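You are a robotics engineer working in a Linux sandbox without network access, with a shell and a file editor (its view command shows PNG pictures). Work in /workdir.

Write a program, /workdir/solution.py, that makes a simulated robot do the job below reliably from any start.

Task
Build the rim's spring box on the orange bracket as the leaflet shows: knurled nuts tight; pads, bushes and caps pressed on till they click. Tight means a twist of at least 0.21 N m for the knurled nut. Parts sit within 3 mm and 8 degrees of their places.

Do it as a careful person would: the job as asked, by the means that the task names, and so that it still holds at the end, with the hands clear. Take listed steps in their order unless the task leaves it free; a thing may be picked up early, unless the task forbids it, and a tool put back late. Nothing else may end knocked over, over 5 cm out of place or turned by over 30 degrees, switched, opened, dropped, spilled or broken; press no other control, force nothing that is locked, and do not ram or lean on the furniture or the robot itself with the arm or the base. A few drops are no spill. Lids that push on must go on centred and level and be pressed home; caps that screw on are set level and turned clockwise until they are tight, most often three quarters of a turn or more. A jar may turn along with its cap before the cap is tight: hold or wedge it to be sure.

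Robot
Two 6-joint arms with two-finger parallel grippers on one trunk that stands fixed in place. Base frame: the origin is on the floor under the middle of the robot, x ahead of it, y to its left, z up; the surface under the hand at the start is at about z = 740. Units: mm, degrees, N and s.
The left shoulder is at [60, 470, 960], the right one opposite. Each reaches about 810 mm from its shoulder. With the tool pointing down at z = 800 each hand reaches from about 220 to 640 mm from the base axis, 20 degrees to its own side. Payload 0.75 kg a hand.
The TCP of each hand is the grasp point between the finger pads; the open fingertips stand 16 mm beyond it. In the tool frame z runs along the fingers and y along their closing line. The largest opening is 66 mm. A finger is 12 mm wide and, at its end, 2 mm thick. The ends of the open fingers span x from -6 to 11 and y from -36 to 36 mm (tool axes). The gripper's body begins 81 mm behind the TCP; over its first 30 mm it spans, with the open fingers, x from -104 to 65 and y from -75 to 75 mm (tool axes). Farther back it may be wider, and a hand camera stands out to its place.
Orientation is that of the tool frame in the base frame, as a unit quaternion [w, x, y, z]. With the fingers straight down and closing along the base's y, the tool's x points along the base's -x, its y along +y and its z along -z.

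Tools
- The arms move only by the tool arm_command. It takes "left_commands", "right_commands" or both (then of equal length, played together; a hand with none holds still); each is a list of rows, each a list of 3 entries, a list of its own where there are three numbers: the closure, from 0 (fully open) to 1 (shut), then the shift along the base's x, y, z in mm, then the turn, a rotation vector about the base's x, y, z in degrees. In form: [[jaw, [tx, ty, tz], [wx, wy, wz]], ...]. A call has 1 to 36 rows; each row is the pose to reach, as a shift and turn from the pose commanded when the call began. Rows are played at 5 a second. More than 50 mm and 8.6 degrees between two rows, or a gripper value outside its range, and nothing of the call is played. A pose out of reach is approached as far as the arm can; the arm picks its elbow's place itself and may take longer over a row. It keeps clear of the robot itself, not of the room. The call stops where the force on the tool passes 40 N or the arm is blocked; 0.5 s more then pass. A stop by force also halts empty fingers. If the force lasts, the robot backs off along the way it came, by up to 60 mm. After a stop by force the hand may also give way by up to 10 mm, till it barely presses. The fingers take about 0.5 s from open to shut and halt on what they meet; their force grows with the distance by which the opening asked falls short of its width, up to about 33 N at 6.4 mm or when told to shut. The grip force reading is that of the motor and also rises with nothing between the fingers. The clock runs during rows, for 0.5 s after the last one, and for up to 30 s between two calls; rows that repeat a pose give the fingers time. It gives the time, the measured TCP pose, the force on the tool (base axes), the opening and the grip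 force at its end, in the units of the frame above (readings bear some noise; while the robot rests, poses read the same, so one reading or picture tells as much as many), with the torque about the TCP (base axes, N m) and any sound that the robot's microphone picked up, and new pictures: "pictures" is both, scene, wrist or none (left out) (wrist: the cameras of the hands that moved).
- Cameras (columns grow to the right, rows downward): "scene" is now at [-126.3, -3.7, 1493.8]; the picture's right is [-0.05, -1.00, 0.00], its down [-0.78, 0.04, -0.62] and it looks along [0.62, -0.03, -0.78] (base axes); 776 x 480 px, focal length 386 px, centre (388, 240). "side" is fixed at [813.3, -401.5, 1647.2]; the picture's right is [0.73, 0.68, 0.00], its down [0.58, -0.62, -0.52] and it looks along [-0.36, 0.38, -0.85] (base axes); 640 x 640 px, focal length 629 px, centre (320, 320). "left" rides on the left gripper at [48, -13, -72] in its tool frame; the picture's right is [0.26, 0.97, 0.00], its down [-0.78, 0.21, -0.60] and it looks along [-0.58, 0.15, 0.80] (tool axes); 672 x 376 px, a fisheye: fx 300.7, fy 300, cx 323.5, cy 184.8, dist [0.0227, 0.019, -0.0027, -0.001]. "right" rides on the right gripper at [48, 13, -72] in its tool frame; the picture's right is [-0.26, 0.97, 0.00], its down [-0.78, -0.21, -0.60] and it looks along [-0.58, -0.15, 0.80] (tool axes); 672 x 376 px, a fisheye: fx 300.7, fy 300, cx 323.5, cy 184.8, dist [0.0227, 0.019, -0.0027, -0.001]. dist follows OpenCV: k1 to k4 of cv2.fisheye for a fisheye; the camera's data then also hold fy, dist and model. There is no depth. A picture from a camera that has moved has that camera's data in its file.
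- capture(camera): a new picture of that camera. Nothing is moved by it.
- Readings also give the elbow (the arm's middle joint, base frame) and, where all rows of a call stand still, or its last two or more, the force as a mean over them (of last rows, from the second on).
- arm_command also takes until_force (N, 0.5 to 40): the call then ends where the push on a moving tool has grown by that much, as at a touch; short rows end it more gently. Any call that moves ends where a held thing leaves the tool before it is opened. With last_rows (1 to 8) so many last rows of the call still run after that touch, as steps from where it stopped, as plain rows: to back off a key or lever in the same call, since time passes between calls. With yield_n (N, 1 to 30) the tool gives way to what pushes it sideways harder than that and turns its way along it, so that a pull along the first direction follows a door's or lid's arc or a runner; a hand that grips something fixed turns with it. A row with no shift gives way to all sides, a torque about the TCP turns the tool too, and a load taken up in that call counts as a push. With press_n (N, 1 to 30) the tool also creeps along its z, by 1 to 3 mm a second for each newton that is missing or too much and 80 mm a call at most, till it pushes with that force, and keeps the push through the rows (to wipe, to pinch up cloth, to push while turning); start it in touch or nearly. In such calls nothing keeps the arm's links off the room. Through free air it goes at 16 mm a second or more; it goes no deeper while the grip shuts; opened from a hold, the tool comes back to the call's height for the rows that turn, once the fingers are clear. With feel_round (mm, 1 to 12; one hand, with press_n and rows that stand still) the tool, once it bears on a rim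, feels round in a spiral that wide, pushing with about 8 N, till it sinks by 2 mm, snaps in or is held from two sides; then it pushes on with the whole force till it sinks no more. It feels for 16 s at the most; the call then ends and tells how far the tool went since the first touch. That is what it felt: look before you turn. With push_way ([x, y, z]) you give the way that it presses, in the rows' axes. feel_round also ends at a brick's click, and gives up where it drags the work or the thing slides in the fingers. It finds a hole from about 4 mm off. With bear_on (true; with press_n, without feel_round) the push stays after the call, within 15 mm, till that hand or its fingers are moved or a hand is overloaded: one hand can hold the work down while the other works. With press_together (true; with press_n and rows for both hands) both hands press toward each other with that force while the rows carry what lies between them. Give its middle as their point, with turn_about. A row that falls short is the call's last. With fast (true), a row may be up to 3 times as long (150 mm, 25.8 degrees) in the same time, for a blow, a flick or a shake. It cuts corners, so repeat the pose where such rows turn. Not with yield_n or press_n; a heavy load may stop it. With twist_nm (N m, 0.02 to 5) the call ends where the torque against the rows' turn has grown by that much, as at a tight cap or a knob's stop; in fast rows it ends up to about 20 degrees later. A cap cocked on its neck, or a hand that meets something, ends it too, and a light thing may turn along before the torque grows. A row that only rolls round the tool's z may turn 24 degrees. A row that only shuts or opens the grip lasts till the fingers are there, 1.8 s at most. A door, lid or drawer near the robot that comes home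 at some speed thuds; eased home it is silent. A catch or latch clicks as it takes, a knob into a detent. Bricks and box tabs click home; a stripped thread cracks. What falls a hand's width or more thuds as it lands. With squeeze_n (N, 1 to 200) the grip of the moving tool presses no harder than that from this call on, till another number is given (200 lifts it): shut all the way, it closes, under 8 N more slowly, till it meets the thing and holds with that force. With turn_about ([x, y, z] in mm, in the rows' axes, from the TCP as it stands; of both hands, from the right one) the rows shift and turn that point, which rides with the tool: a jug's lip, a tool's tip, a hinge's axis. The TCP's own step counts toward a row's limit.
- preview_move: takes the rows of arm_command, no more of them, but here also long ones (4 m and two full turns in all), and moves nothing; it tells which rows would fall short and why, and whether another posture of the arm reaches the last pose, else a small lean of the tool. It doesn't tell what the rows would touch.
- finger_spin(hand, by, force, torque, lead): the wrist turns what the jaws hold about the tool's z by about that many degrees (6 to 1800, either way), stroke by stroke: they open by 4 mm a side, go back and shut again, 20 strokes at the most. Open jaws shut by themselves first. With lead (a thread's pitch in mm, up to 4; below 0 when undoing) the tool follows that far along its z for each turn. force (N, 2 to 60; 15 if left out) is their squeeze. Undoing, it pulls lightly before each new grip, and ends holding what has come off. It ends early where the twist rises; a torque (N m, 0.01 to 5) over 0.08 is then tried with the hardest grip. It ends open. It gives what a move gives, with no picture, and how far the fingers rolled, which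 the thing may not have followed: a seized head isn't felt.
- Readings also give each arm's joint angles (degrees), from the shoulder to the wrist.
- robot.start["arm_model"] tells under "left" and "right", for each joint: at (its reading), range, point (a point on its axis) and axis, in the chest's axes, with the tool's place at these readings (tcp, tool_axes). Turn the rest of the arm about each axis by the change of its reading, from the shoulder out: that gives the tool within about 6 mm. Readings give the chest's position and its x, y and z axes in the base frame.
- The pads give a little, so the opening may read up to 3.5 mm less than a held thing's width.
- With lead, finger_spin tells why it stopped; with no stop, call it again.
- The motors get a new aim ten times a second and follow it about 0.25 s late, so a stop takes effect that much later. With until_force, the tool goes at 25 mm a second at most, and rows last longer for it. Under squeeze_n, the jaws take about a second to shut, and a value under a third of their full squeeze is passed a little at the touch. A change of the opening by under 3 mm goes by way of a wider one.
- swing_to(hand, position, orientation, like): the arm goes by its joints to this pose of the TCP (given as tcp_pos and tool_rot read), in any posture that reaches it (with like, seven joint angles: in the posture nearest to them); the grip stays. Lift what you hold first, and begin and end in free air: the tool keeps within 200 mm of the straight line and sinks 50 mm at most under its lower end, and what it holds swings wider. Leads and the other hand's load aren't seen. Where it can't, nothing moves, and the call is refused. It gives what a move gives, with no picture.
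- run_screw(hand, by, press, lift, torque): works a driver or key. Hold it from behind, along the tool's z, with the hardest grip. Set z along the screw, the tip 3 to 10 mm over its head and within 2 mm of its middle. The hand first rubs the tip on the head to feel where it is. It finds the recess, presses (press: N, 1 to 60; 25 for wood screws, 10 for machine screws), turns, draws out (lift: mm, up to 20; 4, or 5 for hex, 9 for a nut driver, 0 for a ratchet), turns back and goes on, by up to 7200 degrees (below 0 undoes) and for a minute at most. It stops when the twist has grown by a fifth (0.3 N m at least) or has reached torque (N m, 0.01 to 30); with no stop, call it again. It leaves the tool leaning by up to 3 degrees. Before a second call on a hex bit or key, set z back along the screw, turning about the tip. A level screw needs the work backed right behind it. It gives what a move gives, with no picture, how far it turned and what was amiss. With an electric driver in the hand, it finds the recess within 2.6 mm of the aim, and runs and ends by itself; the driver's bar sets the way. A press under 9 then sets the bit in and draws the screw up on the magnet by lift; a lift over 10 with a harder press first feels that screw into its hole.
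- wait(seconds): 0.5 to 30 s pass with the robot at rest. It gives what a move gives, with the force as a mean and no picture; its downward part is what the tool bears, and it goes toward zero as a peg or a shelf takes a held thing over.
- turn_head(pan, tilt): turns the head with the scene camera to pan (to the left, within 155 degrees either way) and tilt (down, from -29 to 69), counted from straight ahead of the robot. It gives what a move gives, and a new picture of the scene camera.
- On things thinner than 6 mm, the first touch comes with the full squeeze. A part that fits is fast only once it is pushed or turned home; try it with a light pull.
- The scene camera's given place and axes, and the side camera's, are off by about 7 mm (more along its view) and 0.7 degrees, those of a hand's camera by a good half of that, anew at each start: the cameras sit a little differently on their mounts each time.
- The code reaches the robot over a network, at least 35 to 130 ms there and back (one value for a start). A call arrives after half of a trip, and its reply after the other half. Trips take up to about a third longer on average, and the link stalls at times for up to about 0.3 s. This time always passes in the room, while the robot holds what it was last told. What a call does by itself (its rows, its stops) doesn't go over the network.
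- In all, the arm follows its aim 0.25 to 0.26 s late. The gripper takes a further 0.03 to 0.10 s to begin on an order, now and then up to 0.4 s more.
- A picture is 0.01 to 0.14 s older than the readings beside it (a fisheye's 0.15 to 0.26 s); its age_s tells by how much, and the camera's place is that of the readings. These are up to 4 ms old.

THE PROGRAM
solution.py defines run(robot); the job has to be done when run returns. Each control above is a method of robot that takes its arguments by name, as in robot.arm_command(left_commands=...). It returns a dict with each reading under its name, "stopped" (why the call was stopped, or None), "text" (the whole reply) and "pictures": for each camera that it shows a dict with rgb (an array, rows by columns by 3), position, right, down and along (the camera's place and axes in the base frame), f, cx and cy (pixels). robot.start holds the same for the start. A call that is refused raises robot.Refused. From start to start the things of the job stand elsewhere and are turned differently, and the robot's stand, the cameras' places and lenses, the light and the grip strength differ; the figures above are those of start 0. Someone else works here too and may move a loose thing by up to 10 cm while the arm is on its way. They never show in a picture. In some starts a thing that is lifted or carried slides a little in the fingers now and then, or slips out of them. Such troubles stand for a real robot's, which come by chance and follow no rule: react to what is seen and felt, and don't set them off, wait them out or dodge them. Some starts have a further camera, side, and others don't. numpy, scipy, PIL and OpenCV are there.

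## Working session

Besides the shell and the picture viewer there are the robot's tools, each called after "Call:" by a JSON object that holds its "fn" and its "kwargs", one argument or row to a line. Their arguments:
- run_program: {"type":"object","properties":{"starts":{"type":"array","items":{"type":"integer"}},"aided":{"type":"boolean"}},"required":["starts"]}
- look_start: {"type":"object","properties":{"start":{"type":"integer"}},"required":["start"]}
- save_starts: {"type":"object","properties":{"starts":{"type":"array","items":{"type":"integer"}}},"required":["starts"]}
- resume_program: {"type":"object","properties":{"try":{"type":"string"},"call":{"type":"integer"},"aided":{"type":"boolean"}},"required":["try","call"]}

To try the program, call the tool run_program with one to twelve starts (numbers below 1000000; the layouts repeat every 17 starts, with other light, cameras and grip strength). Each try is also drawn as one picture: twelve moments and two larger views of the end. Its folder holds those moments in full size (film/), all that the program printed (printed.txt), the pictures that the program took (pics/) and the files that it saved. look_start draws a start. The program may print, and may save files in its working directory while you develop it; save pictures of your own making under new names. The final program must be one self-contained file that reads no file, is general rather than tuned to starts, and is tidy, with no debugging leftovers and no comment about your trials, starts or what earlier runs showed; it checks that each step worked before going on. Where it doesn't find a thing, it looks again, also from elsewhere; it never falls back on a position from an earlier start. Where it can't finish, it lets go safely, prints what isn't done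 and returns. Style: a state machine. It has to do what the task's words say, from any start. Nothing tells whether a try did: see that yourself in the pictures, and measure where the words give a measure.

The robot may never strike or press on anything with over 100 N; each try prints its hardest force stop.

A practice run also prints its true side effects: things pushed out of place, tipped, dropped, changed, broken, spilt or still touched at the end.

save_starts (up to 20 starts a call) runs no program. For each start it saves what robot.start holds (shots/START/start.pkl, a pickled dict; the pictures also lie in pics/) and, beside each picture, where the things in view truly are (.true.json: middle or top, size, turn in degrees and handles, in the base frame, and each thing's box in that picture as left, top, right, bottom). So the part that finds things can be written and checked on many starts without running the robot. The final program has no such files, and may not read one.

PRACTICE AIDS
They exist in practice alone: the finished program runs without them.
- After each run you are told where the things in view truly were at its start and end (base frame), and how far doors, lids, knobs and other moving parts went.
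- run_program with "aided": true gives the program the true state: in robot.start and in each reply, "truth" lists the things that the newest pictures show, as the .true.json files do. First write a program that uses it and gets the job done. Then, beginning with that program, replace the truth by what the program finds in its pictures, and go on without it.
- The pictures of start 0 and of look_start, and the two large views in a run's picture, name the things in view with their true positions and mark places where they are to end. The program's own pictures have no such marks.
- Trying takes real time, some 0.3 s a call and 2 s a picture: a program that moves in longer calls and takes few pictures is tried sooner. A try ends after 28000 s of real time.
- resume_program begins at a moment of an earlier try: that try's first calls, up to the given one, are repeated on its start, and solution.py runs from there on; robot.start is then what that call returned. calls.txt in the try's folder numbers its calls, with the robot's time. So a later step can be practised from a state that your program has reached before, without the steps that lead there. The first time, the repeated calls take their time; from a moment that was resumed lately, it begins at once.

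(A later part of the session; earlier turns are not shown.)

```bash
cd /workdir; cat src/head.txt; cat src/a_*.py src/b_*.py
```

```text
"""Builds the rim's spring box on the orange bracket, in the leaflet's order.

The head finds the bracket, the rocker, the trays and the rack. The bracket is slid to where both
hands reach it. Each part is then found, taken, lined up and fitted under the eye of the hand's
camera, by fitting the kit's shapes to the edges in the picture, and is checked before the next one.
A part that is moved or slips is searched for and taken again. Assembly is the state machine.
"""
import re
from enum import Enum
from functools import lru_cache

import cv2
import numpy as np
from scipy.linalg import block_diag
from scipy.spatial import ConvexHull
from scipy.spatial.transform import Rotation
import sys; sys.path.insert(0, '/workdir/dev')  #dev
from hooks import log, keep, LINK, TRUTH, ckpt, restore, said, truth  #dev

# ----------------------------------------------------------------------------
# Frames (4 x 4 matrices, mm and degrees)
# ----------------------------------------------------------------------------

UP = np.array([0.0, 0.0, 1.0])


def rot(x=0.0, y=0.0, z=0.0):
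    """Rotation matrix of a rotation vector."""
    return Rotation.from_rotvec([x, y, z], degrees=True).as_matrix()


def rotvec(R):
    return Rotation.from_matrix(R).as_rotvec(degrees=True)


def frame(p=(0, 0, 0), R=None):
    T = np.eye(4)
    T[:3, 3] = p
    if R is not None:
        T[:3, :3] = R
    return T


def inv(T):
    return frame(-T[:3, :3].T @ T[:3, 3], T[:3, :3].T)


def carry(T, points):
    """Points given in frame T, expressed in its parent."""
    return np.asarray(points, float) @ T[:3, :3].T + T[:3, 3]


def shifted(T, d):
    """T moved along its parent's axes."""
    return frame(T[:3, 3] + d, T[:3, :3])


def twist(v):
    """Frame of a shift v[:3] and a turn v[3:]."""
    return frame(v[:3], rot(*v[3:]))


def untwist(T):
    return np.r_[T[:3, 3], rotvec(T[:3, :3])]


def offset_of(goal, T):
    """The shift and turn, in the parent's axes, that take T to goal."""
    return np.r_[goal[:3, 3] - T[:3, 3], rotvec(goal[:3, :3] @ T[:3, :3].T)]


def between(a, b, share):
    step = offset_of(b, a) * share
    return frame(a[:3, 3] + step[:3], rot(*step[3:]) @ a[:3, :3])


def heading(T):
    return np.degrees(np.arctan2(T[1, 0], T[0, 0]))


def wrap(angle):
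    return (angle + 180.0) % 360.0 - 180.0


def unit(v):
    v = np.asarray(v, float)
    return v / np.maximum(np.linalg.norm(v, axis=-1, keepdims=True), 1e-9)


def length(v):
    return float(np.linalg.norm(v))


# ----------------------------------------------------------------------------
# Solids. outline() gives rows of: point, tangent, outward direction, is-silhouette
# ----------------------------------------------------------------------------

def outline_rows(points, tangent, outward, silhouette):
    n = len(points)
    return np.c_[points, np.broadcast_to(tangent, (n, 3)), np.broadcast_to(outward, (n, 3)),
                 np.broadcast_to(silhouette, n)]


def spaced(size, step):
    """Fractions that divide a length evenly, its ends left out."""
    n = max(1, int(size / step))
    return (np.arange(n) + 0.5) / n


class Hull:
    """Convex solid round some points."""

    def __init__(self, paint, points):
        self.paint = paint
        self.pose = np.eye(4)
        self.corners = points = np.asarray(points, float)
        hull = ConvexHull(points)
        self.planes = np.unique(hull.equations.round(6), axis=0)
        self.edges = []
        for i, others in enumerate(hull.neighbors):
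            for j in others[others > i]:
                n1, n2 = hull.equations[i, :3], hull.equations[j, :3]
                if n1 @ n2 < 0.999:
                    a, b = points[np.intersect1d(hull.simplices[i], hull.simplices[j])]
                    self.edges.append((a, b, n1, n2))

    def entry(self, eye, rays):
        slope = rays @ self.planes[:, :3].T
        slope[np.abs(slope) < 1e-9] = 1e-9
        t = -(self.planes[:, :3] @ eye + self.planes[:, 3]) / slope
        near = np.where(slope < 0, t, -np.inf).max(1)
        far = np.where(slope > 0, t, np.inf).min(1)
        return np.where((near < far) & (near > 0), near, np.inf)

    def distance(self, points):
        return (points @ self.planes[:, :3].T + self.planes[:, 3]).max(-1)

    def outline(self, eye, step):
        rows = [np.zeros((0, 10))]
        for a, b, n1, n2 in self.edges:
            front1, front2 = n1 @ (eye - a) > 0, n2 @ (eye - a) > 0
            if front1 or front2:
                points = a + np.outer(spaced(length(b - a), step), b - a)
                rows.append(outline_rows(points, unit(b - a), unit(n1 + n2), front1 != front2))
        return np.vstack(rows)


class Round:
    """Cylinder along the z of its pose, from z0 to z1; one can look into its top within mouth."""

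    def __init__(self, paint, radius, z0, z1, pose=None, mouth=0.0, bevel=0.0):
        self.paint, self.radius, self.z0, self.z1 = paint, radius, z0, z1
        self.mouth, self.bevel = mouth, bevel
        self.pose = np.eye(4) if pose is None else pose
        self.corners = np.vstack([self.rim(radius) * radius + z * UP for z in (z0, z1)])

    def entry(self, eye, rays):
        a = np.maximum((rays[:, :2] ** 2).sum(1), 1e-12)
        b = rays[:, :2] @ eye[:2]
        square = b * b - a * (eye[:2] @ eye[:2] - self.radius ** 2)
        root = np.sqrt(np.maximum(square, 0))
        slope = np.where(np.abs(rays[:, 2]) < 1e-9, 1e-9, rays[:, 2])
        t0, t1 = (self.z0 - eye[2]) / slope, (self.z1 - eye[2]) / slope
        near = np.maximum((-b - root) / a, np.minimum(t0, t1))
        far = np.minimum((-b + root) / a, np.maximum(t0, t1))
        beside_mouth = np.linalg.norm(eye[:2] + near[:, None] * rays[:, :2], axis=1) >= self.mouth
        return np.where((square > 0) & (near < far) & (near > 0) & beside_mouth, near, np.inf)

    def distance(self, points):
        return np.maximum(np.linalg.norm(points[..., :2], axis=-1) - self.radius,
                          np.maximum(self.z0 - points[..., 2], points[..., 2] - self.z1))

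    def rim(self, step):
        angle = 2 * np.pi * spaced(max(2 * np.pi * self.radius, 16 * step), step)
        return np.c_[np.cos(angle), np.sin(angle), 0 * angle]

    def outline(self, eye, step):
        radial = self.rim(step)
        side_seen = radial @ eye > self.radius
        rows = []
        for z, way in ((self.z0, -1), (self.z1, 1)):
            face_seen = way * (eye[2] - z) > 0
            corner = unit(radial + way * UP)
            grazing = unit(abs(eye[2] - z) * radial + np.outer(np.abs(radial @ eye - self.radius), way * UP))
            normal = np.where((side_seen != face_seen)[:, None], grazing, corner)
            points = radial * self.radius + z * UP + self.bevel * (normal - np.sqrt(2) * corner)
            ring = outline_rows(points, np.cross(UP, radial), corner, side_seen != face_seen)
            rows.append(ring[side_seen | face_seen])
        distance = length(eye[:2])
        if distance > self.radius:
            heights = self.z0 + (self.z1 - self.z0) * spaced(self.z1 - self.z0, step)
            for way in (-1, 1):
                angle = np.arctan2(eye[1], eye[0]) + way * np.arccos(self.radius / distance)
                out = np.array([np.cos(angle), np.sin(angle), 0])
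                rows.append(outline_rows(out * self.radius + np.outer(heights, UP), UP, out, True))
        return np.vstack(rows)


class Hole(Round):
    """Mouth of a hole in a face that looks along the z of its pose."""

    def __init__(self, paint, radius, z, pose=None):
        super().__init__(paint, radius, z, z, pose)

    def entry(self, eye, rays):
        return np.full(len(rays), np.inf)

    def distance(self, points):
        return np.full(points.shape[:-1], np.inf)

    def outline(self, eye, step):
        radial = self.rim(step)
        rows = outline_rows(radial * self.radius + self.z0 * UP, np.cross(UP, radial), -radial,
                            radial @ eye > self.radius)
        return rows if eye[2] > self.z0 else rows[:0]


def box(paint, xs, ys, zs):
    return Hull(paint, [(x, y, z) for x in xs for y in ys for z in zs])


def placed(solids, T):
    """Copies of solids, moved by T."""
    copies = []
    for solid in solids:
        twin = object.__new__(type(solid))
        twin.__dict__.update(solid.__dict__, pose=T @ solid.pose)
        copies.append(twin)
    return copies


def first_hit(solids, eye, rays):
    """Distance to the first solid along each ray, and that solid's index."""
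    depth = []
    for solid in solids:
        back = inv(solid.pose)
        depth.append(solid.entry(carry(back, eye), rays @ back[:3, :3].T))
    return np.min(depth, 0), np.argmin(depth, 0)


def corners_of(solids):
    return np.vstack([carry(solid.pose, solid.corners) for solid in solids])


def clearance(solids, points):
    """Least distance from the solids to each set of points (the last but one axis)."""
    return np.min([s.distance(carry(inv(s.pose), points)).min(-1) for s in solids], 0)
from a_geometry import *  #dev

# ----------------------------------------------------------------------------
# Pictures
# ----------------------------------------------------------------------------

def ramp(value, low, high):
    return np.clip((value - low) / (high - low), 0, 1)


def grey_gains(rgb):
    """Channel gains that make the picture's prevailing grey neutral."""
    pixels = rgb[::3, ::3].reshape(-1, 3).astype(float)
    pixels = pixels[(pixels.mean(1) > 70) & (pixels.max(1) < 245)]
    tint = pixels / pixels.mean(1, keepdims=True)
    middle = np.median(tint, 0)
    for width in (0.15, 0.08):
        middle = np.median(tint[np.abs(tint - middle).max(1) < width], 0)
    return 1 / middle


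class Picture:
    """A picture with its lens and the camera's pose as the robot tells it."""

    def __init__(self, data, gains):
        self.data = data
        self.gains = gains  #dev
        self.rgb = cv2.GaussianBlur(data['rgb'].astype(np.float32), (0, 0), 0.7) * np.float32(gains)
        self.rgb *= np.clip(120 / max(np.percentile(self.rgb[::4, ::4].mean(2), 75), 1), 0.65, 1.4)
        self.height, self.width = self.rgb.shape[:2]
        axes = Rotation.from_matrix(np.c_[data['right'], data['down'], data['along']])
        self.told = frame(data['position'], axes.as_matrix())
        self.fisheye = data.get('model') == 'fisheye'
        self.focal = np.array([data['f'], data.get('fy', data['f'])])
        self.centre = np.array([data['cx'], data['cy']]) - 0.5
        self.maps = {}

    def project(self, points):
        """Pixels of points in the camera's frame."""
        points = np.asarray(points, float)
        if not self.fisheye:
            return points[..., :2] / np.maximum(points[..., 2:], 1e-3) * self.focal + self.centre
        aside = np.maximum(np.linalg.norm(points[..., :2], axis=-1, keepdims=True), 1e-9)
        angle = np.minimum(np.arctan2(aside, points[..., 2:]), 1.5)
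        bent = angle * np.polyval(np.r_[self.data['dist'][::-1], 1], angle ** 2)
        return points[..., :2] * (bent / aside) * self.focal + self.centre

    def shows(self, pixels, margin=3):
        inside = ((pixels > margin) & (pixels < np.array([self.width, self.height]) - 1 - margin)).all(-1)
        if self.fisheye:
            inside &= np.linalg.norm(pixels - self.centre, axis=-1) < 1.08 * self.focal[0]
        return inside

    def likeness(self, paint):
        """How much each pixel looks like a paint, from 0 to 1."""
        if paint not in self.maps:
            r, g, b = np.moveaxis(self.rgb, -1, 0)
            total = r + g + b + 20
            self.maps[paint] = np.float32(PAINTS[paint]((r - g) / total, (g - b) / total, total / 3))
        return self.maps[paint]


# Each paint as a function of warmth (red over green), yellowness (green over blue) and brightness.
PAINTS = {
    'orange': lambda w, y, v: ramp(w, 0.13, 0.25) * ramp(y, 0.0, 0.05),
    'red': lambda w, y, v: ramp(w, 0.18, 0.32) * ramp(y, 0.09, 0.04),
    'blue': lambda w, y, v: ramp(y, -0.05, -0.13),
    'wood': lambda w, y, v: ramp(y, 0.04, 0.10) * ramp(w, 0.22, 0.16) * ramp(w, 0.0, 0.04),
    'brass': lambda w, y, v: ramp(y - w, 0.07, 0.14),
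    'steel': lambda w, y, v: ramp(w + y, 0.14, 0.03) * ramp(v, 40, 70) * ramp(y, -0.14, -0.07),
    'white': lambda w, y, v: ramp(np.abs(w) + np.abs(y), 0.14, 0.05) * (0.7 * ramp(v, 35, 65) + 0.3 * ramp(v, 90, 170)),
    'black': lambda w, y, v: ramp(v, 90, 60) * ramp(np.abs(w) + np.abs(y), 0.22, 0.12),
    'finger': lambda w, y, v: ramp(v, 100, 55),
}
# These take on the colours round them, so their edges count whatever the colour.
SHINY = ('steel', 'brass', 'white')


def sample(image, pixels):
    pixels = np.float32(pixels)
    return cv2.remap(image, pixels[..., 0], pixels[..., 1], cv2.INTER_LINEAR,
                     borderMode=cv2.BORDER_REPLICATE)


# ----------------------------------------------------------------------------
# Fitting a model's edges to a picture
# ----------------------------------------------------------------------------

class Edges:
    """The edge points of a model that a camera should see, with what hides them taken out."""

    def __init__(self, picture, solids, pose, hiders=(), step=2.0):
        eye = inv(pose)[:3, 3]
        rows, paints, holes = [], [], []
        for solid in solids:
            part = solid.outline(carry(inv(solid.pose), eye), step)
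            R = solid.pose[:3, :3]
            rows.append(np.c_[carry(solid.pose, part[:, :3]), part[:, 3:6] @ R.T, part[:, 6:9] @ R.T, part[:, 9]])
            paints += [solid.paint] * len(part)
            holes += [isinstance(solid, Hole) and solid.paint in SHINY] * len(part)
        rows, paints = np.vstack(rows), np.array(paints)
        everything = list(solids) + placed(hiders, inv(pose))
        sight = rows[:, :3] - eye
        distance = np.linalg.norm(sight, axis=1)
        across = unit(np.cross(rows[:, 3:6], sight))
        across *= np.sign((across * rows[:, 6:9]).sum(1) + 1e-9)[:, None]
        shown = first_hit(everything, eye, unit(sight))[0] > distance - 1.4
        shown &= picture.shows(picture.project(carry(pose, rows[:, :3])))
        depth, index = first_hit(everything, eye, unit(unit(sight) + 0.008 * across))
        behind = np.where(np.isfinite(depth), np.array([s.paint for s in everything])[index], '')
        shown &= (behind != 'finger') | ~np.isin(paints, ('black', 'finger'))
        self.points, self.tangents, self.across = rows[shown, :3], rows[shown, 3:6], across[shown]
        self.paints, self.holes = paints[shown], np.array(holes)[shown]
        self.bold = (behind != paints)[shown] & (rows[shown, 9] > 0)

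    def in_picture(self, picture, pose):
        """Pixel of each point, and the outward normal there."""
        pixels = picture.project(carry(pose, self.points))
        along = unit(picture.project(carry(pose, self.points + 0.1 * self.tangents)) - pixels)
        normals = np.c_[-along[:, 1], along[:, 0]]
        outward = picture.project(carry(pose, self.points + 0.1 * self.across)) - pixels
        return pixels, normals * np.sign((normals * outward).sum(1) + 1e-12)[:, None]

    def paint_along(self, picture, pixels):
        values = np.zeros(pixels.shape[:-1], np.float32)
        for paint in set(self.paints):
            mine = self.paints == paint
            values[mine] = sample(picture.likeness(paint), pixels[mine])
        return values

    def match(self, picture, pose, reach):
        """Look across each point for the picture's edge: its pixel, the normal and a weight."""
        pixels, normals = self.in_picture(picture, pose)
        offsets = np.arange(-reach - 2, reach + 3)
        line = pixels[:, None] + offsets[:, None] * normals[:, None]
        aside = np.c_[normals[:, 1], -normals[:, 0]][:, None]
        colour = sum(sample(picture.rgb, line + k * aside) for k in (-1, 0, 1)) / 3
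        paint = self.paint_along(picture, line)
        slope = np.linalg.norm(colour[:, 2:] - colour[:, :-2], axis=2)
        before, here, after = slope[:, :-2], slope[:, 1:-1], slope[:, 2:]
        inner, outer = paint[:, :-4], paint[:, 4:]
        vague = np.isin(self.paints, SHINY)[:, None] * (0.15 if reach <= 6 else 0.05)
        fitting = np.where(self.bold[:, None], np.maximum(inner - outer, 0) + 0.12 * inner + vague,
                           (0.4 * np.minimum(inner, outer) + vague) * (reach <= 4 + 2 * self.holes)[:, None])
        score = fitting * here / (here + 25) * ((here >= before) & (here > after) & (here > 5))
        score *= picture.shows(line[:, 2:-2], 1)
        best = np.argmax(score * np.exp(-0.5 * (offsets[2:-2] / reach) ** 2), 1)
        pick = np.arange(len(best)), best
        bend = np.minimum(before[pick] - 2 * here[pick] + after[pick], -1e-3)
        found = offsets[2:-2][best] + np.clip(0.5 * (before[pick] - after[pick]) / bend, -0.5, 0.5)
        return pixels + found[:, None] * normals, normals, score[pick] * (1 + 3 * self.holes)


class Fit:
    """Pose of a model in the camera's frame, refined from a guess on the picture's edges.

    slack is the guess's uncertainty along and about the model's own axes. share tells how
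    much of the outline was found again, and cover how much of it has the right paint inside.
    """

    def __init__(self, picture, solids, guess, slack, hiders=(), reaches=(12, 7, 4, 3), step=2.0, start=None):
        self.pose, self.share, self.cover, self.count = guess if start is None else start, 0.0, 0.0, 0
        slack = np.maximum(np.asarray(slack, float), 1e-3)
        state = untwist(inv(guess) @ self.pose)
        for reach in reaches:
            edges = Edges(picture, solids, self.pose, hiders, step)
            if edges.bold.sum() < 8:
                return
            targets, normals, weights = edges.match(picture, self.pose, reach)

            def misses(v):
                return ((picture.project(carry(guess @ twist(v), edges.points)) - targets) * normals).sum(1)

            for width in (reach, reach / 2, reach / 3, reach / 4):
                miss = misses(state)
                slopes = np.transpose([(misses(state + 0.01 * e) - miss) / 0.01 for e in np.eye(6)])
                trust = 0.5 * weights / (1 + (miss / max(width, 0.7)) ** 2) ** 2
                normal = slopes.T @ (trust[:, None] * slopes) + np.diag(slack ** -2)
                state -= np.linalg.solve(normal, slopes.T @ (trust * miss) + state / slack ** 2)
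            self.pose = guess @ twist(state)
        agreed = (np.abs(misses(state)) < 1.5) & (weights > 0.04)
        self.count = int((agreed & edges.bold).sum())
        self.share = self.count / edges.bold.sum()
        pixels, normals = edges.in_picture(picture, self.pose)
        self.cover = float(edges.paint_along(picture, pixels - 3.5 * normals)[edges.bold].mean())


def best_guess(picture, solids, guess, moves, hiders=(), step=4.0, gap=3.0):
    """Of some moves of a model (in its own frame), the one whose outline best parts paint from ground."""
    edges = Edges(picture, solids, guess, hiders, step)
    if edges.bold.sum() < 8:
        return guess, 0.0
    _, normals = edges.in_picture(picture, guess)
    poses = guess @ np.asarray(moves)
    points = np.einsum('mij,nj->nmi', poses[:, :3, :3], edges.points) + poses[:, :3, 3]
    pixels = picture.project(points)
    contrast = sum(edges.paint_along(picture, pixels - k * gap * normals[:, None])
                   - edges.paint_along(picture, pixels + k * gap * normals[:, None]) for k in (1, 2)) / 2
    step = np.linalg.norm(sample(picture.rgb, pixels - gap * normals[:, None])
                          - sample(picture.rgb, pixels + gap * normals[:, None]), axis=-1)
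    contrast += 0.6 * np.isin(edges.paints, SHINY)[:, None] * step / (step + 25)
    scores = (contrast * picture.shows(pixels))[edges.bold].mean(0)
    return poses[np.argmax(scores)], float(scores.max())


def evidence(picture, solids, pose, hiders):
    """By how many mm a model's edges that show in the picture, inner ones too, exceed those that do not."""
    edges = Edges(picture, solids, pose, hiders, 1.0)
    pixels, normals = edges.in_picture(picture, pose)
    colour = sample(picture.rgb, pixels[:, None] + np.arange(-2, 3)[:, None] * normals[:, None])
    slope = np.linalg.norm(colour[:, 2:] - colour[:, :-2], axis=2).max(1)
    return float(((slope - 12) / (slope + 12)).sum())
```

```bash
cd /workdir; cat src/c_*.py src/d_*.py | head -c 29500
```

```text
from b_vision import *  #dev

# ----------------------------------------------------------------------------
# The robot's shape
# ----------------------------------------------------------------------------

TABLE_Z = 740.0
SHOULDERS = {'left': np.array([60.0, 470.0, 960.0]), 'right': np.array([60.0, -470.0, 960.0])}
ARM_LENGTH = 606.0
HAND_LENGTH = 199.7
FULL_OPENING = 66.0
TIP = np.array([4.3, 0.0, 16.0])
TIP_ON_AXIS = np.array([0.0, 0.0, 16.0])
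TIP_CORNER = np.array([-0.7, 0.0, 16.0])
ROOM = [box('table', (170, 1200), (-900, 900), (TABLE_Z - 50, TABLE_Z)),
        box('table', (-200, 192), (-700, 700), (TABLE_Z, TABLE_Z + 84))]


def finger_corners(gap):
    """Corners of each finger's wedge and of its root, in the tool's frame."""
    wedge = ([(x, out, 16) for x in (-0.7, 9.3) for out in (0, 1.7)]
             + [(x, out, -32) for x in (-18, 18.8) for out in (0, 18)])
    root = [(x, out, z) for x in (-20, 20) for out, z in ((0, -32), (26, -32), (38, -44), (38, -70), (0, -70))]
    return [np.array([(x, side * (gap / 2 + 0.1 + 0.1 * (16 - z) + out), z) for x, out, z in piece])
            for piece in (wedge, root) for side in (1, -1)]


def fingers(gap):
    """The two wedges, then the two roots."""
    return [Hull('finger', corners) for corners in finger_corners(gap)]


@lru_cache
def gripper_points(side, gap):
    """Points all over the gripper, to check what it would touch."""
    def lattice(*spans):
        axes = [np.linspace(a, b, 2 + int((b - a) / 9)) for a, b in spans]
        return np.stack(np.meshgrid(*axes), -1).reshape(-1, 3)

    lens = -14 if side == 'left' else 14
    points = [lattice((-30, 30), (-75, 75), (-81, -81)), lattice((-104, -30), (-23, 23), (-81, -81)),
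              lattice((38, 66), (lens - 13, lens + 13), (-80, -67))]
    for corners in finger_corners(gap):
        first, second = np.triu_indices(len(corners), 1)
        points += [corners] + [corners[first] * t + corners[second] * (1 - t) for t in (0.25, 0.5, 0.75)]
    return np.vstack(points)


def pointing(roll, lean=0.0):
    """Tool axes: fingers down, leaning the way that the camera looks, then turned about the vertical."""
    return rot(z=roll) @ rot(y=180 - lean)


def tool_at(place, R, point=TIP):
    """The tool's pose that has one of its points, by default the middle of the fingertips, at a place."""
    return frame(np.asarray(place, float) - R @ point, R)


def stretch(side, T):
    """Distance from the shoulder to the wrist."""
    return length(T[:3, 3] - HAND_LENGTH * T[:3, 2] - SHOULDERS[side])


def outward(side, point):
    """Heading from the shoulder to a point."""
    away = np.asarray(point)[:2] - SHOULDERS[side][:2]
    return np.degrees(np.arctan2(away[1], away[0]))


# ----------------------------------------------------------------------------
# The kit's shapes. Each thing's frame has x away from the robot, y to the left and z up,
# with its origin under its middle; the rocker shares the bracket's x and y.
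# ----------------------------------------------------------------------------

STUD_TOP = 108.0
STUDS = [(22.0, 28.0), (22.0, -28.0)]
PEGS = [(58.0, 30.0), (58.0, -30.0)]
CORNER_HOLES = [(45.0, 74.0), (45.0, -74.0)]
HINGE = np.array([-50.0, 0.0, 31.6])
ROCKER_SEAT = 20.0
FIN = np.array([-14.7, 0.0, 12.0])
TO_LEFT, TO_RIGHT = rot(x=-90), rot(x=90)


def bracket_solids():
    solids = [box('orange', (-78, 78), (-92, 92), (0, 4)), box('orange', (-53.2, -47.2), (-50, 50), (4, 20))]
    for side, way in ((1, TO_LEFT), (-1, TO_RIGHT)):
        solids += [box('orange', (-70, -30.2), (50 * side, 54 * side), (4, 47.2)),
                   Hole('orange', 5.7, 54, frame(HINGE, way)), Hole('orange', 5.7, -50, frame(HINGE, way))]
    solids += [Hole('orange', 7.1, 4, frame((x, y, 0))) for x, y in CORNER_HOLES]
    solids += [Round('steel', 4.8, 6, STUD_TOP - 0.8, frame((x, y, 0))) for x, y in STUDS]
    return solids + [Round('steel', 3.4, 4, 11.6, frame((x, y, 0))) for x, y in PEGS]


def rocker_solids():
    axis = HINGE - ROCKER_SEAT * UP
    return ([box('orange', (-59.5, 70), (-48, 48), (0, 4)), box('orange', (-16.7, -12.7), (-30, 30), (4, 28)),
             Round('orange', 9, -48, 48, frame(axis, TO_LEFT))]
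            + [Hole('orange', 6, 48, frame(axis, way)) for way in (TO_LEFT, TO_RIGHT)]
            + [Hole('orange', 5.8, 4, frame((x, y, 0))) for x, y in STUDS])


SITE_SHAPES = {
    'bracket': bracket_solids(),
    'rocker': [],
    'table': [],
    'right tray': [box('wood', (-76.7, 76.7), (-104, 104), (0, 12)), box('wood', (-5, 4), (2, 99), (12, 20))],
    'left tray': [box('wood', (-51.7, 51.7), (-104, 104), (0, 12))],
    'rack': [box('wood', (-20, 20), (-86, 146), (0, 12)), box('wood', (-12, 12), (113, 127), (12, 24.5))]
            + [box('wood', (-13, 13), (y - 4, y + 4), (12, 27)) for y in (-29.5, 40.3)],
}


class Kind:
    """A sort of part: its shape, its places on a tray, and the ways to hold it.

    Round parts lie along their own z. A hold is the tool's pose in the part's frame, and comes
    with a cost; width is what the fingers close on. A twin looks the same from both ends, and
    face is what shows of a part that sits on a stud.
    """

    def __init__(self, solids, width, holds, tray, slots, twin=False, face=None):
        self.solids, self.width, self.holds = solids, width, holds
        self.tray, self.slots, self.twin, self.face = tray, slots, twin, face or solids
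        self.paint = solids[0].paint
        self.is_round = isinstance(solids[0], Round)
        self.turns = np.array([frame(R=rot(z=turn)) for turn in range(0, 360 if self.is_round else 1, 6)])
        corners = corners_of(solids)
        self.radius, self.height = np.linalg.norm(corners[:, :2], axis=1).max(), corners[:, 2].max()

    def rests(self, step):
        """The ways that it can come to rest over the origin of a level face: standing, then lying."""
        long, flat = self.height > 6 * self.radius, self.height < self.radius / 2
        standing = [frame(), frame(self.height * UP, rot(x=180))][:0 if long else 1 if self.twin else 2]
        lying = frame((0, 0, self.radius - 2 * long), rot(y=90 + 1.8 * long)) @ frame(-self.height / 2 * UP)
        turns = range(90, 270 if self.twin else 450, step)
        return standing + [frame(R=rot(z=turn)) @ lying for turn in turns if not flat]

    def tumbling_holds(self):
        """Holds round its middle from every side, 15 degrees apart."""
        return [tool_at(self.height / 2 * UP, pointing(0, lean), TIP - 3.5 * UP) for lean in range(0, 360, 15)]


def from_above(height):
    """Holds of a standing part, with the fingertips so high over its lower end."""
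    return [(tool_at((0, 0, height), pointing(0, lean)), 0.1 * lean) for lean in range(0, 41, 5)]


def upright(x, ys, z=12.0):
    return [frame((x, y, z)) for y in ys]


def bore(paint, radius):
    """The mouth of a hole in a part's lower end."""
    return Hole(paint, radius, 0, frame(R=rot(x=180)))


FIN_HOLDS = [(tool_at(FIN, rot(y=-cant) @ pointing(-90), TIP_ON_AXIS), 1.8 * cant)
             for cant in range(0, 31, 2)]
PIN_SHANK_HOLDS = [(tool_at((5, 0, 60), rot(y=90 - lean)), 0.1 * lean) for lean in (0, 10, 20)]
CAP_END_HOLDS = [(tool_at((0, -1, 8.5), rot(x=90 + askew)), 0.6 * abs(askew))
                 for askew in (0, 6, -6, 12, -12, 18, -18, 24, -24)]
CAP_SIDE_HOLDS = [(tool_at((-4, 0, 11), rot(y=-90 - 28)), 0)]

KINDS = {
    'bush': Kind([Round('white', 6.8, 0, 4), Round('white', 12, 4, 14, bevel=1.0),
                  Hole('white', 4.8, 14), bore('white', 4.8)],
                 24, from_above(8), 'left tray', upright(-26, (-75, -25))),
    'pad': Kind([Round('black', 11, 0, 16, bevel=2.5), bore('black', 3.8)],
                22, from_above(8), 'left tray', upright(-26, (25, 75))),
    'rocker': Kind(rocker_solids(), 4, FIN_HOLDS, 'rocker', [frame()]),
    'pin': Kind([Round('steel', 9, 0, 10.5, bevel=0.8), Round('steel', 5, 10.5, 135.5, bevel=1.2)],
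                10, PIN_SHANK_HOLDS, 'rack', [frame((0, -68, 30), TO_LEFT)]),
    'pin cap': Kind([Round('blue', 9, 0, 17, bevel=1.0), bore('blue', 5.4)],
                    18, CAP_SIDE_HOLDS, 'rack', [frame((0, 111.5, 30), TO_LEFT)]),
    'cup': Kind([Round('black', 16, 0, 9.7, mouth=14), Hole('black', 14.2, 9.7),
                 Hole('black', 6, 2.5), bore('black', 6)],
                32, from_above(3), 'left tray', upright(26, (-25, 25))),
    'spring': Kind([Round('black', 12.4, 0, 41.5)],
                   25, from_above(20), 'right tray', upright(53.3, (75, 25)), twin=True),
    'keeper': Kind([Round('brass', 8, 0, 5), Round('brass', 13.5, 5, 13, bevel=2.0),
                    Hole('brass', 5.3, 13), bore('brass', 5.3)],
                   28, from_above(5), 'right tray', upright(53.3, (-25, -75)),
                   face=[Round('brass', 13.6, 10.8, 13, bevel=1.0), Hole('brass', 5.3, 13)]),
    'washer': Kind([Round('steel', 11.8, 0, 2), Hole('steel', 5.3, 2)],
                   24, from_above(-2) + from_above(0.5)[:4], 'right tray', upright(-0.5, (75, 25), 20.0), twin=True),
    'nut': Kind([Round('steel', 13.8, 0, 12, bevel=0.6), Hole('steel', 5.2, 12), bore('steel', 5.2)],
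                28, from_above(4), 'right tray', upright(-0.5, (-25, -75)), twin=True,
                face=[Round('steel', 13.6, 10.5, 12), Hole('steel', 5.2, 12)]),
    'thread cap': Kind([Round('red', 8, 0, 15, bevel=2.0), bore('red', 5.0)],
                       16, from_above(5), 'right tray', upright(-52.3, (25, -25))),
}
from c_kit import *  #dev

# ----------------------------------------------------------------------------
# Arms
# ----------------------------------------------------------------------------

FULL_STRETCH = 596.0
EASY_STRETCH = 585.0
CARRY_Z = TABLE_Z + STUD_TOP + 28
PARKING = {'left': (350.0, 350.0, 1000.0), 'right': (400.0, -350.0, 1000.0)}
# For each joint: by how many degrees its command must lead before it moves, by how many it
# may go in a row, and how soft it is beside the others.
DEAD_BAND = np.array([0.08, 0.95, 0.5, 0.2, 0.25, 0.1])
STRIDE = np.array([5.0, 5.0, 7.0, 9.0, 9.0, 9.0])
SOFTNESS = np.array([1.0, 1.0, 1.0, 3.0, 3.0, 3.0])
SHOULDER = np.array([0.0, 1.0, 0.0, 0.0, 0.0, 0.0])
WRIST = np.array([0.0, 0.0, 0.0, 1.0, 1.0, 1.0])
ROLL = np.array([0.0, 0.0, 0.0, 0.0, 0.0, 1.0])


class Trouble(Exception):
    """A step did not work out."""


class Link:
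    """The robot, its latest readings and whether it has heard a click."""

    def __init__(self, robot):
        self.robot = robot
        self.latest = robot.start
        self.clicked = False
        LINK[0] = self; self.calls = 0  #dev

    def call(self, control, **arguments):
        self.calls += 1  #dev
        try:
            reply = getattr(self.robot, control)(**arguments)
        except self.robot.Refused as refusal:
            raise Trouble(f'{control} was refused: {refusal}') from None
        if reply.get('truth'): TRUTH[0] = reply['truth']  #dev
        if 'time' in reply:
            self.latest = reply
        if said(reply).strip() and control != 'capture': log('SAID', said(reply))  #dev
        self.clicked |= bool(re.search('snap|click', str(reply.get('heard'))))
        return reply


class Chain:
    """An arm's six joints, from the model that the robot gives."""

    def __init__(self, model, chest):
        self.used = np.linalg.norm(model['axis'], axis=1) > 0.5
        self.zero = np.array(model['at'])[self.used]
        self.points = np.array(model['point'])[self.used] + chest
        self.axes = unit(model['axis'])[self.used]
        axes = Rotation.from_matrix(np.transpose(model['tool_axes']))
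        self.tool = frame(np.add(model['tcp'], chest), axes.as_matrix())

    def forward(self, angles, point=(0, 0, 0)):
        """The tool's pose, and how one of its points shifts and turns for a degree of each joint."""
        turns = Rotation.from_rotvec(self.axes * (angles - self.zero)[:, None], degrees=True).as_matrix()
        T, pivots, axes = np.eye(4), [], []
        for pivot, axis, R in zip(self.points, self.axes, turns):
            pivots.append(carry(T, pivot))
            axes.append(T[:3, :3] @ axis)
            T = T @ frame(pivot - R @ pivot, R)
        T = T @ self.tool
        return T, np.c_[np.radians(np.cross(axes, carry(T, point) - pivots)), axes].T

    def pose(self, angles):
        return self.forward(angles)[0]

    def solve(self, goal, angles):
        """Joint angles, near those given, that put the tool at goal."""
        for _ in range(30):
            T, slopes = self.forward(angles)
            step = np.linalg.solve(slopes.T @ slopes + 0.01 * np.eye(6), slopes.T @ offset_of(goal, T))
            angles = angles + step * min(1, 15 / max(np.abs(step).max(), 1e-9))
            if np.abs(step).max() < 0.003:
                break
        return np.r_[angles[:5], wrap(angles[5])]


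class Arm:
    """One arm, steered joint by joint in the frame of its own readings.

    Each joint's command leads its goal by the joint's dead band, in the way that it is to go,
    and by its sag, which is learnt from the moves through free air.
    """

    def __init__(self, link, side):
        self.link, self.side = link, side
        self.chain = Chain(link.latest['arm_model'][side], link.latest['chest position'])
        self.command = self.angles
        self.sag = np.zeros(6)
        self.opening = FULL_OPENING
        self.load = None

    def reading(self, name):
        return self.link.latest[f'{self.side}_{name}']

    @property
    def pose(self):
        w, x, y, z = self.reading('tool_rot')
        return frame(self.reading('tcp_pos'), Rotation.from_quat([x, y, z, w]).as_matrix())

    @property
    def angles(self):
        return self.chain.solve(self.pose, np.array(self.reading('joint angles'))[self.chain.used])

    @property
    def gap(self):
        return self.reading('finger_gap')

    @property
    def jaw(self):
        return float(np.clip(1 - self.opening / FULL_OPENING, 0, 1))

    @property
    def parked(self):
        return length(self.pose[:3, 3] - PARKING[self.side]) < 30

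    @property
    def holding(self):
        return self.load is not None and self.gap > max(self.load.kind.width - 4, 2)

    def within_reach(self, T, reach=FULL_STRETCH):
        """T, drawn in toward the shoulder if the arm is too short for it."""
        wrist = T[:3, 3] - HAND_LENGTH * T[:3, 2] - SHOULDERS[self.side]
        excess = length(wrist[:2]) - np.sqrt(max(reach ** 2 - wrist[2] ** 2, 0))
        return shifted(T, -max(excess, 0) * unit(wrist * [1, 1, 0]))

    def over(self, T):
        """An easy pose above T, in which the hand and its load pass over everything on the table."""
        tilt = rotvec(Rotation.align_vectors([-UP], [T[:3, 2]])[0].as_matrix())
        R = rot(*(unit(tilt) * max(length(tilt) - 28, 0))) @ T[:3, :3]
        points = [TIP, *(carry(self.load.pose, corners_of(self.load.kind.solids)) if self.load else [])]
        height = max(T[2, 3], CARRY_Z - (points @ R[2]).min())
        return self.within_reach(frame((*T[:2, 3], height), R), EASY_STRETCH - 5)

    def play(self, commands, **options):
        """Send a row for each set of joint commands, and more where they lie far apart."""
        rows, last = [], self.command
        for command in commands:
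            step = offset_of(self.chain.pose(command), self.chain.pose(last))
            count = int(max(length(step[:3]) / 46, length(step[3:]) / 8.2, *np.abs(command - last) / STRIDE)) + 1
            rows += list(np.linspace(last, command, count + 1)[1:])
            last = command
        while rows:
            count = 36 if np.ptp([row[5] for row in rows]) < 120 else 20
            batch, rows, start = rows[:count], rows[count:], self.chain.pose(self.command)
            steps = [offset_of(self.chain.pose(row), start).tolist() for row in batch]
            sent = {f'{self.side}_commands': [[self.jaw, step[:3], step[3:]] for step in steps]}
            reply = self.link.call('arm_command', **sent, **options)
            log('      play', len(batch), 'cmd', batch[-1], 'q', self.angles, 'sag', self.sag, round(stretch(self.side, self.pose)), self.reading('force'))  #dev
            self.command = batch[-1]
            if reply['stopped']:
                self.command = self.angles
                raise Trouble(f'the {self.side} arm was {reply["stopped"]}')
            if 'out of reach' in reply['text'] and np.abs(self.angles + self.sag - self.command).max() > 2.5:
                self.command = self.angles + self.sag
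                raise Trouble(f'the {self.side} arm does not reach')

    def drive(self, path, learn):
        """Lead the joints through a list of angles; learn is the share of the miss put down to sag."""
        start = last = self.angles
        lead, commands, moved = self.command - start, [], np.zeros(6, bool)
        for angles in path:
            moving = np.abs(angles - last) > 0.004
            lead = np.where(moving, self.sag + DEAD_BAND * np.sign(angles - last), lead)
            commands.append(angles + lead)
            last, moved = angles, moved | moving
        taken_up = self.command + 0.85 * (commands[0] - path[0] + start - self.command)
        self.play([taken_up, taken_up + 0.3 * (commands[0] - taken_up), *commands, commands[-1]])
        self.sag = self.sag + learn * moved * np.clip(last - self.angles, -3, 3)

    def move(self, *stops, pace=36.0, learn=1.0):
        """Go along straight lines through some poses, by at most pace mm a row."""
        last, path = self.pose, [self.angles]
        for stop in stops:
            step = offset_of(stop, last)
            count = int(max(length(step[:3]) / pace, length(step[3:]) / 7)) + 1
            for k in range(count):
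                path.append(self.chain.solve(self.within_reach(between(last, stop, (k + 1) / count)), path[-1]))
            last = stop
        self.drive(path[1:], learn)

    def travel(self, goal):
        """Go up, over everything on the table, and come down on a pose."""
        first, last = self.over(self.pose), self.over(goal)
        halfway = self.chain.pose((self.angles + self.chain.solve(last, self.angles)) / 2)
        self.move(shifted(self.pose, (first - self.pose)[2, 3] / 2 * UP), first,
                  frame((first[:3, 3] + last[:3, 3]) / 2, halfway[:3, :3]),
                  last, shifted(goal, (last - goal)[2, 3] / 2 * UP), goal)

    def rise(self, height=40.0):
        self.move(shifted(self.pose, height * UP), pace=10)

    def park(self):
        if not self.parked:
            self.travel(frame(PARKING[self.side], pointing(0)))

    def trim(self, goal, point, way):
        """Correct the miss of a point of the tool across a way, with the wrist alone.

        The wrist swings back and comes again, since a small step would not break it loose.
        """
        angles = self.angles
        miss = np.r_[carry(goal, point) - carry(self.pose, point), offset_of(goal, self.pose)[3:]]
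        weights = block_diag(np.eye(3) - np.outer(way, way), 0.4 * np.eye(3))
        slopes = self.chain.forward(angles, point)[1] * WRIST
        target = angles + np.linalg.lstsq(weights @ slopes, weights @ miss, rcond=None)[0]
        command = target + self.sag + DEAD_BAND * WRIST
        self.play([command - 1.2 * WRIST, command, command])
        self.sag = self.sag + 0.5 * WRIST * (target - self.angles)

    def settle(self, goal, within, short, point=TIP, way=UP):
        """Bring a point of the tool to its goal, within so many mm across a way and short along it."""
        for attempt in range(9):
            miss = carry(self.pose, point) - carry(goal, point)
            across, along = length(np.cross(miss, way)), abs(miss @ way)
            tilt = length(offset_of(goal, self.pose)[3:])
            log('    settle', miss, round(across, 1), round(miss @ way, 1), 'tilt', round(tilt, 1))  #dev
            ease = 1 + 0.07 * attempt
            if miss @ way > short + 2 and self.reading('force') @ way > 11:
                raise Trouble(f'the {self.side} hand has come down on something')
            if across > 6 or along > short * ease or tilt > 2.2 * ease:
                self.move(*[shifted(goal, 12 * way)] * bool(miss @ way < 10), goal, pace=5, learn=0.7)
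            elif across > within * ease:
                self.trim(goal, point, way)
            else:
                return

    def arc(self, point):
        """The way that a point of the tool rises when the shoulder alone moves."""
        slope = self.chain.forward(self.angles, point)[1][:3] @ SHOULDER
        return unit(slope) * np.sign(slope[2])

    def dip(self, depth, point):
        """Lower a point of the tool by the shoulder alone, the surest way to go a few mm."""
        angles = self.angles
        change = -depth * SHOULDER / (self.chain.forward(angles, point)[1][2] @ SHOULDER)
        rest = angles + self.sag + DEAD_BAND * np.sign(change)
        self.play([rest + change * share for share in (-0.2, 0.33, 0.67, 1, 1)])

    def push(self, way, amount, point=TIP):
        """Push harder along a way, by so many mm of the arm's give; gives the force that way."""
        slopes = way @ self.chain.forward(self.angles, point)[1][:3]
        change = amount * SOFTNESS * slopes / (SOFTNESS * slopes @ slopes)
        self.play([self.command + change * share for share in (0.33, 0.67, 1, 1)])
        return -way @ self.reading('force')

    def feel_round(self, way, force):
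        """Push along a way and feel round in a spiral till the load sinks into its seat."""
        rows = {f'{self.side}_commands': [[1.0, [0, 0, 0], [0, 0, 0]]] * 3}
        self.link.call('arm_command', **rows, press_n=force, feel_round=4.5, push_way=way.tolist())
        self.command = self.angles

    def roll(self, angle, pace=21.0, **options):
        """Turn the last joint alone to an angle, by pace degrees a row; gives why it stopped, if it did."""
        while abs(angle - self.command[5]) > 0.01:
            turn = float(np.clip(angle - self.command[5], -min(160, 30 * pace), min(160, 30 * pace)))
            axis = self.chain.forward(self.command)[1][3:] @ ROLL
            shares = [*np.linspace(0, 1, int(abs(turn) / pace) + 2)[1:], 1]
            rows = [[self.jaw, [0, 0, 0], (axis * turn * share).tolist()] for share in shares]
            stopped = self.link.call('arm_command', **{f'{self.side}_commands': rows}, **options)['stopped']
            log('      roll', round(turn), 'q', self.angles, self.reading('torque'), self.reading('force'), self.gap)  #dev
            self.command = self.angles if stopped else self.command + turn * ROLL
            if stopped:
                return stopped
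        return None

    def true_up(self):
        """Learn the true axis of the commanded pose, so that a roll leaves the other joints at rest.

        The wrist's joints show how the tool sways in a half turn through free air.
        """
        self.travel(self.within_reach(frame(self.pose[:3, 3] * [1, 1, 0] + (CARRY_Z + 30) * UP, pointing(0)), 500))
        back = self.command[5]
        for end in (90, -90, 90):
            self.roll(-end)
            angles, first = self.angles, self.chain.pose(self.command)
            self.roll(end)
            sway, second = (self.angles - angles)[3:5], self.chain.pose(self.command)
            slopes = np.linalg.inv(self.chain.forward(self.command)[1])[3:5, 3:] @ (second - first)[:3, :2]
            tilt = np.linalg.solve(slopes, sway)
            command = self.chain.solve(second @ frame(R=rot(*tilt)), self.command)
            self.sag, self.command = self.sag + command - self.command, command
            log('true up', sway, tilt.round(2).tolist(), self.sag)  #dev
            if length(sway) < 0.4:
                break
        self.roll(back)

    def relax(self):
        """Stay where the arm is, without pushing on anything."""
        self.play(list(np.linspace(self.command, self.angles + self.sag, 4)[1:]))

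    def jaws(self, opening, rows=3, **options):
        self.opening = opening
        self.play([self.command] * rows, **options)


class Hand(Arm):
    """An arm with its camera, what it holds, and what it knows of where things are."""

    def __init__(self, link, side):
        super().__init__(link, side)
        data = link.latest['pictures'][side]
        self.gains = grey_gains(data['rgb'])
        self.told_mount = inv(Picture(data, self.gains).told) @ self.pose
        self.mount = self.told_mount
        self.skew = np.eye(3)
        self.offset = np.zeros(3)
        self.bearings = {}

    def photograph(self):
        return Picture(self.link.call('capture', camera=self.side)['pictures'][self.side], self.gains)

    def fingers_in_view(self):
        return placed(fingers(self.gap), self.mount)

    def in_view(self):
        """The fingers and what they hold, in the camera's frame."""
        held = placed(self.load.kind.solids, self.mount @ self.load.pose) if self.load else []
        return self.fingers_in_view() + held

    def calibrate(self):
        """Find how the camera really sits, from the outline of the open fingers against the table."""
        for roll in (0, 40, -80):
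            if roll:
                self.roll(self.command[5] + roll)
            if self.find_fingers(self.photograph()):
                return

    def find_fingers(self, picture):
        shape = fingers(FULL_OPENING)
        moves = [frame((x, y, z)) for x in range(-12, 13, 2) for y in range(-10, 11, 2) for z in range(-14, 15, 2)]
        guess, _ = best_guess(picture, shape[:2], self.told_mount, moves, placed(shape[2:], self.told_mount))
        fit = Fit(picture, shape[:2], guess, (5, 5, 5, 0.35, 0.35, 0.35), placed(shape[2:], guess),
                  reaches=(8, 6, 4, 3), step=1.0)
        self.mount = fit.pose
        log(self.side, 'mount', untwist(inv(self.told_mount) @ fit.pose), round(fit.share, 2), keep('cal', picture, [(shape, fit.pose)]))  #dev
        return fit.share > 0.75


class Bearing:
    """How one hand's readings relate to a site: where it stands, and how the tool is skewed there."""

    def __init__(self, place, skew):
        self.place, self.skew, self.first = place, skew, None

    @property
    def known(self):
        return self.first is not None

    def local(self, read):
        return inv(self.place) @ frame(read[:3, 3], self.skew @ read[:3, :3])

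    def read(self, local):
        T = self.place @ local
        T[..., :3, :3] = self.skew.T @ T[..., :3, :3]
        return T

    def learn(self, read, local):
        """Take in that the tool is at local while it reads as read."""
        whole = local[:3, :3] @ read[:3, :3].T
        turn = heading(self.skew) - heading(whole)
        trusted = not self.known and abs(wrap(turn - heading(self.place))) < 6
        level = rot(z=heading(self.place) if trusted else turn)
        self.skew = level @ whole
        self.place = frame(read[:3, 3] - level @ local[:3, 3], level)
        self.first = self.first if self.known else self.place
```

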